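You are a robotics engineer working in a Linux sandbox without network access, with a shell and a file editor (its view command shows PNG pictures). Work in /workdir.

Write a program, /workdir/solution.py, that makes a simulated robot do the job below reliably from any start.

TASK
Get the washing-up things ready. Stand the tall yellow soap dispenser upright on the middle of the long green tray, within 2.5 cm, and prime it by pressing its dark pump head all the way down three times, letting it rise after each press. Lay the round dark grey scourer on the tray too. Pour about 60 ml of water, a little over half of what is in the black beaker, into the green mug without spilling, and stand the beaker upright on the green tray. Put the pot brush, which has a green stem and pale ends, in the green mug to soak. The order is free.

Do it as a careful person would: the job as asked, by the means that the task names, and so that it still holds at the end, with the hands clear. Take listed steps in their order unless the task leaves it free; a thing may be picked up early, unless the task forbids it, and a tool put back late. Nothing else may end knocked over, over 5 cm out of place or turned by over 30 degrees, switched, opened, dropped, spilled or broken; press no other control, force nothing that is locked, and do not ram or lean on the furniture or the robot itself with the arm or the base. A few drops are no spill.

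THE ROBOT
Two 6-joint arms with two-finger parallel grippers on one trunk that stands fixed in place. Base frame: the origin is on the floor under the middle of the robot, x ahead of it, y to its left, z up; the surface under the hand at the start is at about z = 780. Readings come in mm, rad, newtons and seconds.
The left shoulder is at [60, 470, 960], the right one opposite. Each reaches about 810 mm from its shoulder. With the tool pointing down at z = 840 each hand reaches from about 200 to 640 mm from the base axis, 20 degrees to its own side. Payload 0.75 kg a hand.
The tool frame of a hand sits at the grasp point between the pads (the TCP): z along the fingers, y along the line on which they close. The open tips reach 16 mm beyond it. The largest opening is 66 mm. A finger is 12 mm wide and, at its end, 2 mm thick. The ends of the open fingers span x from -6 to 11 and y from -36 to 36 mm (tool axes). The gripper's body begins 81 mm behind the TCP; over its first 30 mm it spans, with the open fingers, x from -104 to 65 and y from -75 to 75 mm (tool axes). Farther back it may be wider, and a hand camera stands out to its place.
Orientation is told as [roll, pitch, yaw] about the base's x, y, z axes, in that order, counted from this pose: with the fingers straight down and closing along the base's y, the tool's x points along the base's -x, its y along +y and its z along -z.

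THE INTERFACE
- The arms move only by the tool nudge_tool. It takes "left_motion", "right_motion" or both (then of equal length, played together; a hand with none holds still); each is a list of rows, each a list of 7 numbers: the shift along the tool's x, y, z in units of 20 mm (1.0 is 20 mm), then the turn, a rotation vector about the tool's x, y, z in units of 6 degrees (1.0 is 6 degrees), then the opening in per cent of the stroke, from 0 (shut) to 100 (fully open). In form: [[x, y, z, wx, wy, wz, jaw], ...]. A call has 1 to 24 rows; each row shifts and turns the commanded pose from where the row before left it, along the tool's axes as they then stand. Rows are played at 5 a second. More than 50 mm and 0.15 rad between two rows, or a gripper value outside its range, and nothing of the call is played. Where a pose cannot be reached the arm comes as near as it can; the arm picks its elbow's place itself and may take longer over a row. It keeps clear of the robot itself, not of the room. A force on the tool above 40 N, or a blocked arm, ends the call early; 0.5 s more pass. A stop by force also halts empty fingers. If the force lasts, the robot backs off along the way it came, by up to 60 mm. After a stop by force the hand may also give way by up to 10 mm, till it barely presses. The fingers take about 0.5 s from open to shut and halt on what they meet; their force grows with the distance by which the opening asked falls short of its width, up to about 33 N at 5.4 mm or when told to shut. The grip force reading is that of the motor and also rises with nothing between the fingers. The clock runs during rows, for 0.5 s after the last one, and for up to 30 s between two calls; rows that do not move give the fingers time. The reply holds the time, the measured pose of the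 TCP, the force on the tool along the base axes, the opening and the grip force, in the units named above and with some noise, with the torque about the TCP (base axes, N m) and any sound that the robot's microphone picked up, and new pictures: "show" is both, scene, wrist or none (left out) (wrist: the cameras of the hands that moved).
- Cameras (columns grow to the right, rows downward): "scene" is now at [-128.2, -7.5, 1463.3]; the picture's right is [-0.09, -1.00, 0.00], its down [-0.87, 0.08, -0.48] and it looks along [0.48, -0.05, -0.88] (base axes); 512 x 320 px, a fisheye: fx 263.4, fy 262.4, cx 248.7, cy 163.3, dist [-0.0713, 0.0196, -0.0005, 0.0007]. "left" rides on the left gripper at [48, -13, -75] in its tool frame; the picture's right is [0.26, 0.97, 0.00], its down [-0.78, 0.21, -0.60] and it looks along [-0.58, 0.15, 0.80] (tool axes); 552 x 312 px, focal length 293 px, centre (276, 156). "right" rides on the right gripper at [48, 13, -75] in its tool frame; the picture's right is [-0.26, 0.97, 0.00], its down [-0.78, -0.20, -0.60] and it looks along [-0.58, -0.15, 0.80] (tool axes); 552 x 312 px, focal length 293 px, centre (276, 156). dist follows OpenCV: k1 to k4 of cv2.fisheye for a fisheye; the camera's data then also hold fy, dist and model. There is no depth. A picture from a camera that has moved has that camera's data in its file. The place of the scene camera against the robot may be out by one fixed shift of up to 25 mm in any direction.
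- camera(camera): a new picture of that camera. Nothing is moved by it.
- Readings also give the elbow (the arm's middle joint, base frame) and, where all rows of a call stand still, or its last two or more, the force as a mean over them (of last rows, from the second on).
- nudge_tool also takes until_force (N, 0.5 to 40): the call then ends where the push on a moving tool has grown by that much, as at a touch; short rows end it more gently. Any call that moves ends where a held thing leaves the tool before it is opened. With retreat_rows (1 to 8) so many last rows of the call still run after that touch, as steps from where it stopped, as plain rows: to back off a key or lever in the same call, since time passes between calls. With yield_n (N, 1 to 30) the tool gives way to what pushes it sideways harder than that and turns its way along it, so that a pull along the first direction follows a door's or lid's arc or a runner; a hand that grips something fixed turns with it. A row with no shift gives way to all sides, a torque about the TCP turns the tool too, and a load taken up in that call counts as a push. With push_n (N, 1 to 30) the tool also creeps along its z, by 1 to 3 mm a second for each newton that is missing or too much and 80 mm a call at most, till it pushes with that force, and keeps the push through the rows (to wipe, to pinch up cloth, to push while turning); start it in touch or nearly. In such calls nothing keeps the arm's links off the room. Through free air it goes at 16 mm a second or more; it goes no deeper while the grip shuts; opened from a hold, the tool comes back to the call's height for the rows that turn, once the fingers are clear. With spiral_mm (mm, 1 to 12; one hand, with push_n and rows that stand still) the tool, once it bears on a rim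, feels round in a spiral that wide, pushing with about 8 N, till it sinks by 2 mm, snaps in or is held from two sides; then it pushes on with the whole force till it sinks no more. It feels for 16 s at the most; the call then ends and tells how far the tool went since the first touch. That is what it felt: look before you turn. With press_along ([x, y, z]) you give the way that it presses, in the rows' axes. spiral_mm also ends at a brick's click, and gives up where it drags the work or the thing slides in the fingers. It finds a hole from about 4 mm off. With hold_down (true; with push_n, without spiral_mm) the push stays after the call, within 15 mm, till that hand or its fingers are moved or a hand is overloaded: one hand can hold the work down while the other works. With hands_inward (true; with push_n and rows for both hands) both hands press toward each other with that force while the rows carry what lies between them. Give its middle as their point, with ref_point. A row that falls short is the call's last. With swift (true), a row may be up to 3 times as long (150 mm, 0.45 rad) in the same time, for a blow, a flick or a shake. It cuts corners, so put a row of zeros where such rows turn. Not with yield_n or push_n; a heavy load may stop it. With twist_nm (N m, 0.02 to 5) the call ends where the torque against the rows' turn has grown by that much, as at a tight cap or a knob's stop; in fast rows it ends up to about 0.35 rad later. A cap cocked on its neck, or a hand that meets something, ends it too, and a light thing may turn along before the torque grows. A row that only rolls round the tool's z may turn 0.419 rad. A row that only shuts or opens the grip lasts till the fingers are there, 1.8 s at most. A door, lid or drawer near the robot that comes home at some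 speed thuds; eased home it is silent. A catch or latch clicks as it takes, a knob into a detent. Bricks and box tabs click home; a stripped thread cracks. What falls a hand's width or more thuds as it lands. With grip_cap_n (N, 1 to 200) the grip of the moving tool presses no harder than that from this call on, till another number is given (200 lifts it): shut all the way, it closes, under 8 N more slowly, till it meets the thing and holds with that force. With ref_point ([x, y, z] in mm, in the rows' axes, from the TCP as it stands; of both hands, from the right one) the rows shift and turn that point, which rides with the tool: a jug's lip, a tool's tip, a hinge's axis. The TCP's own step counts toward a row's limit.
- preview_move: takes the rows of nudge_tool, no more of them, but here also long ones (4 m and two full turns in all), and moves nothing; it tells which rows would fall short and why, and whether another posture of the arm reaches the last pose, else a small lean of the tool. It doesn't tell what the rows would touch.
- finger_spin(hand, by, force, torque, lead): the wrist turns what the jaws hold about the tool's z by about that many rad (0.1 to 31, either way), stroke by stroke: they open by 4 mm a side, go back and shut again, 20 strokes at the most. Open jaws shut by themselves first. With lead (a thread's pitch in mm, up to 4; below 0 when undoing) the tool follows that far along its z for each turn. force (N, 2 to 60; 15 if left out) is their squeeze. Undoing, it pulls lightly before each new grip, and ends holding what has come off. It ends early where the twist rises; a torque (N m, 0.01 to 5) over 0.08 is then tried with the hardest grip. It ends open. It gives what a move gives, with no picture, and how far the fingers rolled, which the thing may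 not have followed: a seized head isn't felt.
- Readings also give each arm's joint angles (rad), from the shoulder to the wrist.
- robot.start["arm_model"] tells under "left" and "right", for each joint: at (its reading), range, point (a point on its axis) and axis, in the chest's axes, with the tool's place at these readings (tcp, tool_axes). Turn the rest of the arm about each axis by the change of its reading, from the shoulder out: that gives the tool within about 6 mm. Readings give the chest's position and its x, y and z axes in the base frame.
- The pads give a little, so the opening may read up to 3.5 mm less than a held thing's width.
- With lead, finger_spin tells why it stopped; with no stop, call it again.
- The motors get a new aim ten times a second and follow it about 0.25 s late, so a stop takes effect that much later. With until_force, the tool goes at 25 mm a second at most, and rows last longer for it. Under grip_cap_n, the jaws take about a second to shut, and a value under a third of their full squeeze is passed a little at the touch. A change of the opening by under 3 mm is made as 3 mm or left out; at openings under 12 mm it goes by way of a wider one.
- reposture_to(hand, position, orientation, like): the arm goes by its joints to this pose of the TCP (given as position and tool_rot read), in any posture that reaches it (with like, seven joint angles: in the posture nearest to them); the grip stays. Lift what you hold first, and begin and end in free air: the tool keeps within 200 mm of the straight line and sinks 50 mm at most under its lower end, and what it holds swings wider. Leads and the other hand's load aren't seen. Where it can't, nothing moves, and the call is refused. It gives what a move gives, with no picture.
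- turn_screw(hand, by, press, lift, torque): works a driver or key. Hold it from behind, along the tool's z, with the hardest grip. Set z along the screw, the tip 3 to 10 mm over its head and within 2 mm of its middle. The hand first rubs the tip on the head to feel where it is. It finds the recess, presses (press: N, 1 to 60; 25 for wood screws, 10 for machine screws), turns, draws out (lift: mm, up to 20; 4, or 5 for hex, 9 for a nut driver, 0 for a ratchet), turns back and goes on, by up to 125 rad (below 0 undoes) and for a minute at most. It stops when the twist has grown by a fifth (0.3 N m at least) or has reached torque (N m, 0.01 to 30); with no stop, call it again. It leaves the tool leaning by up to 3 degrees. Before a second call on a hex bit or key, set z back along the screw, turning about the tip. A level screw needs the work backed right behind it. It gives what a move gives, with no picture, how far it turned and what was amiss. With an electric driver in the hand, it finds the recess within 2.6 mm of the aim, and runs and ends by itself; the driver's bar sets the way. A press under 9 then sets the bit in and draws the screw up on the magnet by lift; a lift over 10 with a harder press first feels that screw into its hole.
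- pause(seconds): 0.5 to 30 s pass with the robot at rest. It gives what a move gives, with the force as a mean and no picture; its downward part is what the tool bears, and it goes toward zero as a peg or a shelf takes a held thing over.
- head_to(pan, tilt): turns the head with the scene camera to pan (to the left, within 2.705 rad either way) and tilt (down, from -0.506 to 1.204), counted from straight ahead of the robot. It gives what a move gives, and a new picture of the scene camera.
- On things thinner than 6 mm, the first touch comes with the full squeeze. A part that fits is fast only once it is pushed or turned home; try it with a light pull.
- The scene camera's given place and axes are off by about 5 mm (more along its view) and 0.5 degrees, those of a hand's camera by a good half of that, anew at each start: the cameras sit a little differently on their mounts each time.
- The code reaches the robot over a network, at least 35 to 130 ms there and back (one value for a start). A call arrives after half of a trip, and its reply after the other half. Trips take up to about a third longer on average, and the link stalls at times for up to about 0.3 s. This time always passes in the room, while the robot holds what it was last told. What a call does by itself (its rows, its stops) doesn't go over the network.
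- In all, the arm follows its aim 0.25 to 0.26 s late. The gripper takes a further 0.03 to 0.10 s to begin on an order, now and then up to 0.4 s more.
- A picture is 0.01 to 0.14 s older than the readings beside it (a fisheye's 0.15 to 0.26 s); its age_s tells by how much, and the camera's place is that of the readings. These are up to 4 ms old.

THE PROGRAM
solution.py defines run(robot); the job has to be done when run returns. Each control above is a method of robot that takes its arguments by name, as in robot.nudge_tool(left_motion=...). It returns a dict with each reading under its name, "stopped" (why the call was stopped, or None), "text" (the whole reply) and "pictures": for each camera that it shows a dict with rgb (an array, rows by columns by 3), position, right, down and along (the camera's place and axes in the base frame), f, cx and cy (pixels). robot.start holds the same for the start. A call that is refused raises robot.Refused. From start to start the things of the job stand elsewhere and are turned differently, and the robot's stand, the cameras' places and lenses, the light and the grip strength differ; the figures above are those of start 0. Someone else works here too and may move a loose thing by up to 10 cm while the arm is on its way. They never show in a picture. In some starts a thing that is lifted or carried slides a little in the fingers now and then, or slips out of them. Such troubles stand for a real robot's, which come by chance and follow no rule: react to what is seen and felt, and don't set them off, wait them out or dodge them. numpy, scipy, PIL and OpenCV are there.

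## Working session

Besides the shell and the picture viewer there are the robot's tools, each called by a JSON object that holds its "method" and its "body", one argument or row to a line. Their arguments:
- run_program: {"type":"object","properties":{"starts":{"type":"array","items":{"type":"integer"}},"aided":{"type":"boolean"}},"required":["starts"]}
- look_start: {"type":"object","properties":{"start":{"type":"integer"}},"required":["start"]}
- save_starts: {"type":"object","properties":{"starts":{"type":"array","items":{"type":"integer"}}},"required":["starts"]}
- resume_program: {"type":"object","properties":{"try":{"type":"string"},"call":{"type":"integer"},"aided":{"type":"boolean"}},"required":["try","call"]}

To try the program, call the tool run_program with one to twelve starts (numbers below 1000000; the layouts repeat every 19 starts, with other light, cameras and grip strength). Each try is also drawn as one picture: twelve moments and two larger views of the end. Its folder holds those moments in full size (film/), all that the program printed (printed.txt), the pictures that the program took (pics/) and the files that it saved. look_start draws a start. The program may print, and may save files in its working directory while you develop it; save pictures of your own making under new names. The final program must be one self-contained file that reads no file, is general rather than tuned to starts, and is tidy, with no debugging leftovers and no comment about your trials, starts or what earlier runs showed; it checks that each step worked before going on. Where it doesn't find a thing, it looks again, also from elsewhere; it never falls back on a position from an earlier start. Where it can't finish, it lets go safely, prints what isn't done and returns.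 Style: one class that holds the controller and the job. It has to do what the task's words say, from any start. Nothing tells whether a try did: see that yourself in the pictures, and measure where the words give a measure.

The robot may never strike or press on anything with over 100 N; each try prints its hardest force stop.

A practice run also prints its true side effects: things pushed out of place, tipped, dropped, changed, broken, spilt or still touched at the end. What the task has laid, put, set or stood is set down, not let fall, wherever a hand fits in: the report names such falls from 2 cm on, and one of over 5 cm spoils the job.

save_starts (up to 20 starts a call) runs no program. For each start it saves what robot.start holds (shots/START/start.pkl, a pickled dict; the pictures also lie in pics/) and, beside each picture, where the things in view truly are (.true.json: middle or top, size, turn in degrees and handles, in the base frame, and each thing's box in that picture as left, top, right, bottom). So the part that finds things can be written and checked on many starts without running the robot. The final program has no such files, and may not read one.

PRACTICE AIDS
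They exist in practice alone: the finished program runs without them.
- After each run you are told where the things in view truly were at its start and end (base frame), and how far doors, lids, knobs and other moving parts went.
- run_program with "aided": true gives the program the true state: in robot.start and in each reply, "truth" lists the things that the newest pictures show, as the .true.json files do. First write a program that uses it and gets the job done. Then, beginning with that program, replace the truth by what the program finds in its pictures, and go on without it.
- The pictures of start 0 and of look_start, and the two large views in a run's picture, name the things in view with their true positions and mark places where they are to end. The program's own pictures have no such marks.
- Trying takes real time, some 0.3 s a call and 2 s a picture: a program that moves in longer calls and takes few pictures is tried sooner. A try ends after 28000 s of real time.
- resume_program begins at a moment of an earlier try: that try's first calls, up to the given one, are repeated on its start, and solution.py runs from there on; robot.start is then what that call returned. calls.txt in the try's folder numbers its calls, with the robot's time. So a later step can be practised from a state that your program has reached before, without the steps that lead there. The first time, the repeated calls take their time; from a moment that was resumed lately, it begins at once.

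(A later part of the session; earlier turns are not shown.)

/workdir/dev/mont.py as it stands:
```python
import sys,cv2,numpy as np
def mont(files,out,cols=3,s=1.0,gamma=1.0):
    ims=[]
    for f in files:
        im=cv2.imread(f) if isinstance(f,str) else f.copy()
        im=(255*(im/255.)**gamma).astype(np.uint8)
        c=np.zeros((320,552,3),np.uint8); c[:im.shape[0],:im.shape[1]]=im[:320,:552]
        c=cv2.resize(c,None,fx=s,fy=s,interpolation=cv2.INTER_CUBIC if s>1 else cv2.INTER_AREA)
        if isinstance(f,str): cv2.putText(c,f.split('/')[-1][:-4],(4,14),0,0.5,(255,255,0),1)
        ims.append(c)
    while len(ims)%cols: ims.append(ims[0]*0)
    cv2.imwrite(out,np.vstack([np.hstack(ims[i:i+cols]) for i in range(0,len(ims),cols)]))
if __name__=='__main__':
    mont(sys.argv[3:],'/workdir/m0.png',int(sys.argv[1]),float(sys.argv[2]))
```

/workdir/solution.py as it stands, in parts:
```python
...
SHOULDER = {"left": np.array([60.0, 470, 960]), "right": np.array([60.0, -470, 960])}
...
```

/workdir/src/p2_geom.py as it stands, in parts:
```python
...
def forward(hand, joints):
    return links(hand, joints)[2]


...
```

```bash
cd /workdir; python3 dev/mont.py 3 1 $(ls runs/013_start0/pics/*.png | tail -9); python3 - <<'E'
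import pickle,numpy as np,solution as s
np.set_printoptions(precision=1,suppress=True,linewidth=200)
for m in pickle.load(open('runs/013_start0/moves.pkl','rb')):
    print(m['h'],m['ok'],'miss',np.degrees(m['r']-m['aim']),s.forward(m['h'],m['r'])[:3,3]-s.forward(m['h'],m['aim'])[:3,3],'sl',m['sl'],'lag',np.degrees(m['r']-m['cmd']))
E
```

```text
left True miss [-0.2  0.2  0.1  0.2 -0.2 -0. ] [ 1.2 -0.2 -1.6] sl [ 1.  1. -1.  1. -1.  1.] lag [-0.4  0.1  0.5 -0.1  0.1 -0.3]
left True miss [ 0.   0.2 -0.4 -0.   0.5  0. ] [-0.3  0.3  0.8] sl [ 1.   0.1 -1.  -0.1 -0.1  1. ] lag [-0.4  1.   0.1  0.2  0.4 -0.3]
left True miss [ 0.2  0.1  0.3 -0.3 -0.  -0. ] [-0.7 -0.2 -2.2] sl [ 1.  1. -1. -1. -1. -1.] lag [-0.1  0.3  0.5  0.1  0.4  0.3]
left True miss [ 0.1  0.3  0.2  0.   0.  -0.3] [-0.5 -0.3 -2.8] sl [-0.2 -1.   1.   0.8 -1.   0.1] lag [ 0.1  2.3 -0.2 -0.2  0.5 -0.4]
left True miss [ 0.1 -0.   0.2  0.  -0.1  0.2] [-0.5 -0.2 -0.9] sl [-0.5 -1.  -0.1  0.7 -1.   1. ] lag [ 0.2  2.2  0.4 -0.1  0.3 -0.3]
left True miss [-0.1 -0.   0.   0.2 -0.1  0.3] [-0.  -0.5 -0.2] sl [-0.8  1.  -1.   0.1  1.  -1. ] lag [ 0.2  0.3  0.7  0.2 -0.3  0.4]
left True miss [-0.1  0.3 -0.4 -0.1  0.2  0.1] [ 1.  -0.1 -0.4] sl [-1.  1. -1.  1. -1.  1.] lag [ 0.2  0.7  0.3 -0.1  0.5 -0.2]
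left True miss [-0.1  0.3 -0.   0.  -0.1  0.1] [ 1.2 -0.1 -2.2] sl [-0.7 -0.4  0.8  1.  -1.   0.6] lag [ 0.   2.3 -0.2 -0.   0.3 -0. ]
left True miss [-0.1 -0.3 -0.2 -0.1  0.1 -0.7] [-1.1  0.8  2.3] sl [-1.  -1.   1.   0.4  1.  -1. ] lag [-0.   1.6 -0.5 -0.1 -0.1 -0.2]
right True miss [-0.2 -0.1  0.3  0.2  0.2 -0.2] [-0.8 -1.5 -1.2] sl [ 1.  1. -1.  1. -1.  1.] lag [-0.4 -0.2  0.8 -0.1  0.5 -0.5]
right True miss [ 0.2  0.5 -0.1 -0.  -0.3  0.2] [ 0.8  2.4 -2.5] sl [ 1.   1.  -1.  -0.2 -1.   1. ] lag [-0.2  0.3  0.7  0.2  0.2 -0.3]
right True miss [ 0.   0.4 -0.2 -0.1  0.2  0.1] [ 0.7  0.4 -0.7] sl [ 1.  -1.   1.  -1.   0.7 -1. ] lag [-0.2  1.8 -0.5  0.2 -0.   0.4]
right True miss [ 0.3 -0.  -0.2 -0.1  0.2  0.3] [-0.9  0.4  0.9] sl [ 0.9 -1.   1.   0.2 -1.   1. ] lag [ 0.1  1.7 -0.7 -0.1  0.5 -0. ]
right True miss [-0.1 -0.1  0.1  0.2 -0.2 -0.1] [-0.2 -0.  -0.2] sl [-0.7 -0.9  1.   0.7 -1.  -0.3] lag [ 0.2  1.6 -0.5 -0.   0.3  0.2]
right True miss [-0.1 -0.2 -0.1 -0.1  0.1 -0.1] [ 0.2 -1.   1.2] sl [-0.2  1.  -1.  -0.6  1.  -1. ] lag [ 0.1  0.1  0.6  0.1 -0.   0.3]
right True miss [-0.  -0.1  0.7 -0.2 -0.5 -0. ] [ 0.4 -1.3 -2.7] sl [ 1.  1. -1.  1. -1.  1.] lag [-0.1  0.2  1.2 -0.4 -0.1 -0.2]
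right True miss [-0.   0.4 -0.6  0.2  0.1  0.1] [ 0.6  2.1 -0.5] sl [ 1.  1. -1.  1.  1.  1.] lag [-0.1  0.6  0.5 -0.1 -0.1 -0.1]
right True miss [ 0.2  0.1 -0.1 -0.2 -0.   0.2] [0.2 0.4 0.3] sl [-1. -1.  1. -1.  1.  1.] lag [ 0.4  1.6 -0.6 -0.1 -0.1  0.2]
right True miss [-0.4 -0.3  0.4 -0.1  0.1 -0.2] [ 0.2 -2.7 -1.1] sl [-1.  -0.3  1.  -0.1 -1.   1. ] lag [-0.   0.9 -0.3 -0.2  0.1 -0.1]
right True miss [ 0.2 -0.1  0.2 -0.1 -0.2  0.3] [-0.6  0.1 -0.4] sl [ 0.8  0.9 -0.8  0.3 -1.   1. ] lag [ 0.1  0.1  0.8 -0.3 -0.1  0.3]
right True miss [ 0.3  0.2  0.   0.  -0.1 -0. ] [-0.6  1.4 -0.8] sl [-0.3  0.6 -1.   0.8  1.  -1. ] lag [ 0.4  0.6  0.9 -0.3 -0.3  0.4]
```

View /workdir/m0.png

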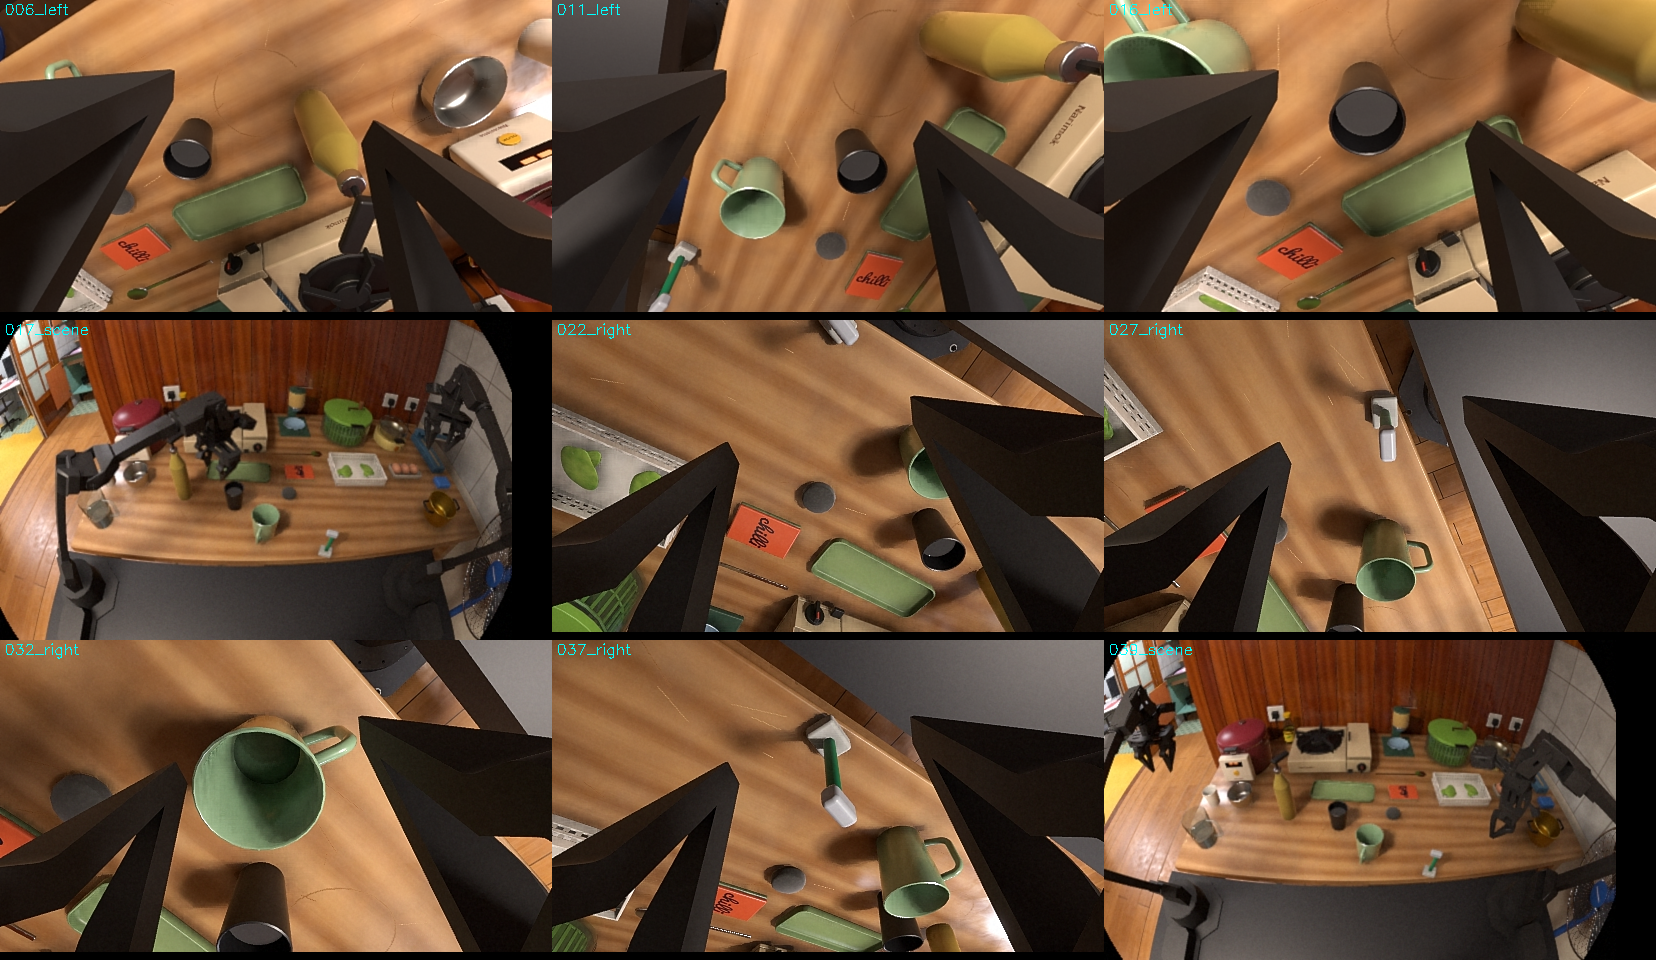

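{"method": "run_program", "body": {
  "starts": [2,5,7,8,11,13,15,18],
  "aided": true
}}

```text
start 2: the program ran to its end; ended at 35 s after 31 calls; force stops 0; side effects: none; picture: runs/014_start2/film.png
truly, at the start (base frame, mm): soap dispenser middle [421.0, 154.0, 887.0], turned 80.0 degrees; sponge tray middle [550.0, -9.0, 788.0], turned 86.0 degrees; soap pump middle [438.0, 151.0, 1024.0], slid to -0.0 (shut 0.0, open 14.0); steel scourer middle [463.0, -291.0, 793.0], turned 89.0 degrees; beaker middle [410.0, 256.0, 823.0], turned -70.0 degrees; tea mug middle [319.0, 13.0, 828.0], turned -152.0 degrees; pot brush middle [394.0, -124.0, 839.0], turned 177.0 degrees; water jug middle [350.0, 460.0, 845.0], turned -90.0 degrees; rice measure middle [540.0, 520.0, 815.0], turned -90.0 degrees; steel rice bowl middle [545.0, 385.0, 808.0], turned -90.0 degrees
truly, at the end (base frame, mm): soap dispenser middle [421.0, 154.0, 887.0], turned 80.0 degrees; sponge tray middle [550.0, -9.0, 788.0], turned 86.0 degrees; soap pump middle [438.0, 151.0, 1024.0], slid to -0.0 (shut 0.0, open 14.0); steel scourer middle [463.0, -291.0, 793.0], turned 89.0 degrees; beaker middle [410.0, 256.0, 823.0], turned -70.0 degrees; tea mug middle [319.0, 13.0, 828.0], turned -152.0 degrees; pot brush middle [394.0, -124.0, 839.0], turned 177.0 degrees; water jug middle [350.0, 460.0, 845.0], turned -90.0 degrees; chilli pouch middle [580.0, -240.0, 790.0], turned 0.0 degrees; kelp pouch middle [580.0, -240.0, 783.0], turned 0.0 degrees
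truly, parts that move: soap pump slides from 0 (shut) to 14 (open) mm: -0 at the start, -0 to -0 on the way, -0 at the end; rice cooker cook key slides from 0 (shut) to 2 (open) mm: -0 at the start, -0 to -0 on the way, -0 at the end; cartridge lock lever slides from 0 (shut) to 28 (open) mm: 27.7 at the start, 27.7 to 27.7 on the way, 27.7 at the end; table stove knob turns from 0 (shut) to 150 (open) degrees: 0 at the start, 0 to 0 on the way, 0 at the end

start 5: the program ran to its end; ended at 42 s after 33 calls; force stops 0; side effects: none; picture: runs/014_start5/film.png
truly, at the start (base frame, mm): soap dispenser middle [403.0, 175.0, 887.0], turned 6.0 degrees; sponge tray middle [554.0, -5.0, 788.0], turned 95.0 degrees; soap pump middle [405.0, 158.0, 1024.0], slid to -0.0 (shut 0.0, open 14.0); steel scourer middle [486.0, -334.0, 793.0], turned -69.0 degrees; beaker middle [414.0, 62.0, 823.0], turned -56.0 degrees; tea mug middle [292.0, -113.0, 828.0], turned -59.0 degrees; pot brush middle [391.0, -152.0, 839.0], turned -151.0 degrees; water jug middle [350.0, 410.0, 845.0], turned -90.0 degrees; rice measure middle [540.0, 470.0, 815.0], turned -90.0 degrees
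truly, at the end (base frame, mm): soap dispenser middle [403.0, 175.0, 887.0], turned 6.0 degrees; sponge tray middle [554.0, -5.0, 788.0], turned 95.0 degrees; soap pump middle [405.0, 158.0, 1024.0], slid to -0.0 (shut 0.0, open 14.0); steel scourer middle [486.0, -334.0, 793.0], turned -69.0 degrees; beaker middle [414.0, 62.0, 823.0], turned -56.0 degrees; tea mug middle [292.0, -113.0, 828.0], turned -59.0 degrees; pot brush middle [391.0, -152.0, 839.0], turned -151.0 degrees; water jug middle [350.0, 410.0, 845.0], turned -90.0 degrees; chilli pouch middle [580.0, -290.0, 790.0], turned 0.0 degrees; kelp pouch middle [580.0, -290.0, 783.0], turned 0.0 degrees
truly, parts that move: soap pump slides from 0 (shut) to 14 (open) mm: -0 at the start, -0 to -0 on the way, -0 at the end; table stove knob turns from 0 (shut) to 150 (open) degrees: 0 at the start, 0 to 0 on the way, 0 at the end; cartridge lock lever slides from 0 (shut) to 28 (open) mm: 27.7 at the start, 27.7 to 27.7 on the way, 27.7 at the end

start 7: the program ran to its end; ended at 44 s after 33 calls; force stops 0; side effects: none; picture: runs/014_start7/film.png
truly, at the start (base frame, mm): soap dispenser middle [364.0, 129.0, 887.0], turned 9.0 degrees; sponge tray middle [588.0, -122.0, 788.0], turned -80.0 degrees; soap pump middle [367.0, 112.0, 1024.0], slid to -0.0 (shut 0.0, open 14.0); steel scourer middle [391.0, -460.0, 793.0], turned -166.0 degrees; beaker middle [358.0, -63.0, 823.0], turned -65.0 degrees; tea mug middle [315.0, -167.0, 828.0], turned 166.0 degrees; pot brush middle [321.0, -351.0, 839.0], turned -102.0 degrees; water jug middle [350.0, 310.0, 845.0], turned -90.0 degrees
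truly, at the end (base frame, mm): soap dispenser middle [364.0, 129.0, 887.0], turned 9.0 degrees; sponge tray middle [588.0, -122.0, 788.0], turned -80.0 degrees; soap pump middle [367.0, 112.0, 1024.0], slid to -0.0 (shut 0.0, open 14.0); steel scourer middle [391.0, -460.0, 793.0], turned -166.0 degrees; beaker middle [358.0, -63.0, 823.0], turned -65.0 degrees; tea mug middle [315.0, -167.0, 828.0], turned 166.0 degrees; pot brush middle [321.0, -351.0, 839.0], turned -102.0 degrees; water jug middle [350.0, 310.0, 845.0], turned -90.0 degrees
truly, parts that move: soap pump slides from 0 (shut) to 14 (open) mm: -0 at the start, -0 to -0 on the way, -0 at the end; cartridge lock lever slides from 0 (shut) to 28 (open) mm: 27.7 at the start, 27.7 to 27.7 on the way, 27.7 at the end; table stove knob turns from 0 (shut) to 150 (open) degrees: 0 at the start, 0 to 0 on the way, 0 at the end

start 8: the program ran to its end; ended at 38 s after 31 calls; force stops 0; side effects: none; picture: runs/014_start8/film.png
truly, at the start (base frame, mm): soap dispenser middle [418.0, 378.0, 887.0], turned -47.0 degrees; sponge tray middle [628.0, 132.0, 788.0], turned -86.0 degrees; soap pump middle [405.0, 366.0, 1024.0], slid to -0.0 (shut 0.0, open 14.0); steel scourer middle [487.0, -113.0, 793.0], turned -65.0 degrees; beaker middle [385.0, 280.0, 823.0], turned 114.0 degrees; tea mug middle [381.0, 84.0, 828.0], turned -94.0 degrees; pot brush middle [426.0, -223.0, 839.0], turned -56.0 degrees; floor fan vanes middle [12.0, -686.0, 990.0], turned to 0.0 degrees (shut 0.0, open 180.0); small pot middle [400.0, -700.0, 818.0], turned -90.0 degrees
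truly, at the end (base frame, mm): soap dispenser middle [418.0, 378.0, 887.0], turned -47.0 degrees; sponge tray middle [628.0, 132.0, 788.0], turned -86.0 degrees; soap pump middle [405.0, 366.0, 1024.0], slid to -0.0 (shut 0.0, open 14.0); steel scourer middle [487.0, -113.0, 793.0], turned -65.0 degrees; beaker middle [385.0, 280.0, 823.0], turned 114.0 degrees; tea mug middle [381.0, 84.0, 828.0], turned -94.0 degrees; pot brush middle [426.0, -223.0, 839.0], turned -56.0 degrees; water jug middle [400.0, 560.0, 845.0], turned -90.0 degrees; lettuce leaf middle [640.0, -330.0, 790.0], turned -10.0 degrees; chilli pouch middle [630.0, -140.0, 790.0], turned 0.0 degrees; kelp pouch middle [630.0, -140.0, 783.0], turned 0.0 degrees
truly, parts that move: soap pump slides from 0 (shut) to 14 (open) mm: -0 at the start, -0 to -0 on the way, -0 at the end; floor fan vanes turns from 0 (shut) to 180 (open) degrees: 0 at the start, 0 to 0 on the way, 0 at the end; table stove knob turns from 0 (shut) to 150 (open) degrees: 0 at the start, 0 to 0 on the way, 0 at the end; cartridge lock lever slides from 0 (shut) to 28 (open) mm: 27.7 at the start, 27.7 to 27.7 on the way, 27.7 at the end

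start 11: the program ran to its end; ended at 44 s after 35 calls; force stops 0; side effects: none; picture: runs/014_start11/film.png
truly, at the start (base frame, mm): soap dispenser middle [573.0, 164.0, 887.0], turned -92.0 degrees; sponge tray middle [623.0, -52.0, 788.0], turned 83.0 degrees; soap pump middle [556.0, 164.0, 1024.0], slid to -0.0 (shut 0.0, open 14.0); steel scourer middle [467.0, -350.0, 793.0], turned 74.0 degrees; beaker middle [392.0, 73.0, 823.0], turned -120.0 degrees; tea mug middle [363.0, -190.0, 828.0], turned -124.0 degrees; pot brush middle [372.0, -386.0, 839.0], turned 174.0 degrees; water jug middle [400.0, 409.0, 845.0], turned -90.0 degrees
truly, at the end (base frame, mm): soap dispenser middle [573.0, 164.0, 887.0], turned -92.0 degrees; sponge tray middle [623.0, -52.0, 788.0], turned 83.0 degrees; soap pump middle [556.0, 164.0, 1024.0], slid to -0.0 (shut 0.0, open 14.0); steel scourer middle [467.0, -350.0, 793.0], turned 74.0 degrees; beaker middle [392.0, 73.0, 823.0], turned -120.0 degrees; tea mug middle [363.0, -190.0, 828.0], turned -124.0 degrees; pot brush middle [372.0, -386.0, 839.0], turned 174.0 degrees; water jug middle [400.0, 409.0, 845.0], turned -90.0 degrees
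truly, parts that move: soap pump slides from 0 (shut) to 14 (open) mm: -0 at the start, -0 to -0 on the way, -0 at the end; cartridge lock lever slides from 0 (shut) to 28 (open) mm: 27.7 at the start, 27.7 to 27.7 on the way, 27.7 at the end; table stove knob turns from 0 (shut) to 150 (open) degrees: 0 at the start, 0 to 0 on the way, 0 at the end

start 13: the program ran to its end; ended at 36 s after 31 calls; force stops 0; side effects: none; picture: runs/014_start13/film.png
truly, at the start (base frame, mm): soap dispenser middle [518.0, 232.0, 887.0], turned -137.0 degrees; sponge tray middle [581.0, 19.0, 788.0], turned -104.0 degrees; soap pump middle [506.0, 245.0, 1024.0], slid to -0.0 (shut 0.0, open 14.0); steel scourer middle [355.0, -93.0, 793.0], turned -85.0 degrees; beaker middle [395.0, 254.0, 823.0], turned -168.0 degrees; tea mug middle [390.0, 34.0, 828.0], turned 103.0 degrees; pot brush middle [387.0, -260.0, 839.0], turned 106.0 degrees; small pot middle [350.0, -750.0, 818.0], turned -90.0 degrees
truly, at the end (base frame, mm): soap dispenser middle [518.0, 232.0, 887.0], turned -137.0 degrees; sponge tray middle [581.0, 19.0, 788.0], turned -104.0 degrees; soap pump middle [506.0, 245.0, 1024.0], slid to -0.0 (shut 0.0, open 14.0); steel scourer middle [355.0, -93.0, 793.0], turned -85.0 degrees; beaker middle [395.0, 254.0, 823.0], turned -168.0 degrees; tea mug middle [390.0, 34.0, 828.0], turned 103.0 degrees; pot brush middle [387.0, -260.0, 839.0], turned 106.0 degrees; water jug middle [350.0, 510.0, 845.0], turned -90.0 degrees; lettuce leaf middle [590.0, -380.0, 790.0], turned -10.0 degrees; chilli pouch middle [580.0, -190.0, 790.0], turned 0.0 degrees; kelp pouch middle [580.0, -190.0, 783.0], turned 0.0 degrees; basket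 middle [590.0, -435.0, 800.0], turned -90.0 degrees
truly, parts that move: soap pump slides from 0 (shut) to 14 (open) mm: -0 at the start, -0 to -0 on the way, -0 at the end; table stove knob turns from 0 (shut) to 150 (open) degrees: 0 at the start, 0 to 0 on the way, 0 at the end; cartridge lock lever slides from 0 (shut) to 28 (open) mm: 27.7 at the start, 27.7 to 27.7 on the way, 27.7 at the end

start 15: the program ran to its end; ended at 40 s after 33 calls; force stops 0; side effects: none; picture: runs/014_start15/film.png
truly, at the start (base frame, mm): soap dispenser middle [528.0, 331.0, 887.0], turned -101.0 degrees; sponge tray middle [608.0, 22.0, 788.0], turned -75.0 degrees; soap pump middle [511.0, 334.0, 1024.0], slid to -0.0 (shut 0.0, open 14.0); steel scourer middle [528.0, -202.0, 793.0], turned 24.0 degrees; beaker middle [400.0, 95.0, 823.0], turned -150.0 degrees; tea mug middle [422.0, -26.0, 828.0], turned -95.0 degrees; pot brush middle [363.0, -130.0, 839.0], turned -74.0 degrees; floor fan vanes middle [12.0, -736.0, 990.0], turned to 0.0 degrees (shut 0.0, open 180.0)
truly, at the end (base frame, mm): soap dispenser middle [528.0, 331.0, 887.0], turned -101.0 degrees; sponge tray middle [608.0, 22.0, 788.0], turned -75.0 degrees; soap pump middle [511.0, 334.0, 1024.0], slid to -0.0 (shut 0.0, open 14.0); steel scourer middle [528.0, -202.0, 793.0], turned 24.0 degrees; beaker middle [400.0, 95.0, 823.0], turned -150.0 degrees; tea mug middle [422.0, -26.0, 828.0], turned -95.0 degrees; pot brush middle [363.0, -130.0, 839.0], turned -74.0 degrees; water jug middle [400.0, 510.0, 845.0], turned -90.0 degrees
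truly, parts that move: soap pump slides from 0 (shut) to 14 (open) mm: -0 at the start, -0 to -0 on the way, -0 at the end; floor fan vanes turns from 0 (shut) to 180 (open) degrees: 0 at the start, 0 to 0 on the way, 0 at the end; table stove knob turns from 0 (shut) to 150 (open) degrees: 0 at the start, 0 to 0 on the way, 0 at the end

start 18: the program ran to its end; ended at 40 s after 31 calls; force stops 0; side effects: none; picture: runs/014_start18/film.png
truly, at the start (base frame, mm): soap dispenser middle [428.0, 267.0, 887.0], turned -37.0 degrees; sponge tray middle [597.0, 23.0, 788.0], turned 107.0 degrees; soap pump middle [417.0, 253.0, 1024.0], slid to -0.0 (shut 0.0, open 14.0); steel scourer middle [479.0, -219.0, 793.0], turned 1.0 degrees; beaker middle [316.0, 43.0, 823.0], turned -27.0 degrees; tea mug middle [432.0, -30.0, 828.0], turned -91.0 degrees; pot brush middle [552.0, -208.0, 839.0], turned 66.0 degrees
truly, at the end (base frame, mm): soap dispenser middle [428.0, 267.0, 887.0], turned -38.0 degrees; sponge tray middle [597.0, 23.0, 788.0], turned 107.0 degrees; soap pump middle [417.0, 253.0, 1024.0], slid to -0.0 (shut 0.0, open 14.0); steel scourer middle [479.0, -219.0, 793.0], turned 1.0 degrees; beaker middle [316.0, 43.0, 823.0], turned -27.0 degrees; tea mug middle [432.0, -30.0, 828.0], turned -91.0 degrees; pot brush middle [552.0, -208.0, 839.0], turned 66.0 degrees; chilli pouch middle [630.0, -240.0, 790.0], turned 0.0 degrees; water jug middle [400.0, 460.0, 845.0], turned -90.0 degrees; kelp pouch middle [630.0, -240.0, 783.0], turned 0.0 degrees; lettuce leaf middle [640.0, -430.0, 790.0], turned -10.0 degrees; table stove knob middle [736.0, -85.0, 822.0], turned to 0.0 degrees (shut 0.0, open 150.0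); long spoon middle [745.0, -248.0, 783.0], turned -90.0 degrees; basket middle [640.0, -485.0, 800.0], turned -90.0 degrees; cartridge lock lever middle [733.0, -39.0, 806.0], slid to 27.7 (shut 0.0, open 28.0)
truly, parts that move: soap pump slides from 0 (shut) to 14 (open) mm: -0 at the start, -0 to -0 on the way, -0 at the end; table stove knob turns from 0 (shut) to 150 (open) degrees: 0 at the start, 0 to 0 on the way, 0 at the end; cartridge lock lever slides from 0 (shut) to 28 (open) mm: 27.7 at the start, 27.7 to 27.7 on the way, 27.7 at the end
```

```bash
cd /workdir
python3 - <<'E'
import sys,pickle,glob,cv2,numpy as np; sys.path.insert(0,'dev'); from mont import mont
ims=[]
for d in sorted(glob.glob('runs/014_*')):
    L=pickle.load(open(d+'/log.pkl','rb'))
    for k in (0,1,5): ims.append(L[k][2]['pictures'][L[k][1]]['rgb'][...,::-1])
mont(ims[:12],'m0.png',3,1); mont(ims[12:],'m1.png',3,1)
import solution as s
M=[m for d in glob.glob('runs/01[34]_*') for m in pickle.load(open(d+'/moves.pkl','rb'))]
e=np.array([np.linalg.norm(s.forward(m['h'],m['r'])[:3,3]-s.forward(m['h'],m['aim'])[:3,3]) for m in M]); print(len(e),np.percentile(e,[50,75,90,97,100]),all(m['ok'] for m in M))
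for j in range(6):
    K=[m for m in M if abs(m['sl'][j])==1 and abs(m['r'][j]-m['r0'][j])>.02]
    r=np.array([np.linalg.norm((s.forward(m['h'],m['r'])[:3,3]-s.SHOULDER[m['h']])[:2])/500 for m in K]); sl=np.array([m['sl'][j] for m in K]); y=np.degrees([m['r'][j]-m['cmd'][j] for m in K])
    A=np.column_stack([r*0+1,r,-sl,-sl*r]); c=np.linalg.lstsq(A,y,rcond=None)[0]; print(j,len(K),c.round(2),np.std(A@c-y).round(2))
E
```

```text
183 [2.05469299 2.77064294 3.46920267 4.48862269 5.52900134] True
0 67 [-0.    0.03  0.23 -0.04] 0.17
1 89 [0.12 1.31 0.4  0.74] 0.22
2 122 [ 0.03  0.34  0.53 -0.04] 0.33
3 37 [ 0.11 -0.13  0.04  0.09] 0.12
4 113 [ 0.23 -0.22  0.21  0.08] 0.23
5 72 [-0.02  0.03  0.04  0.22] 0.2
```

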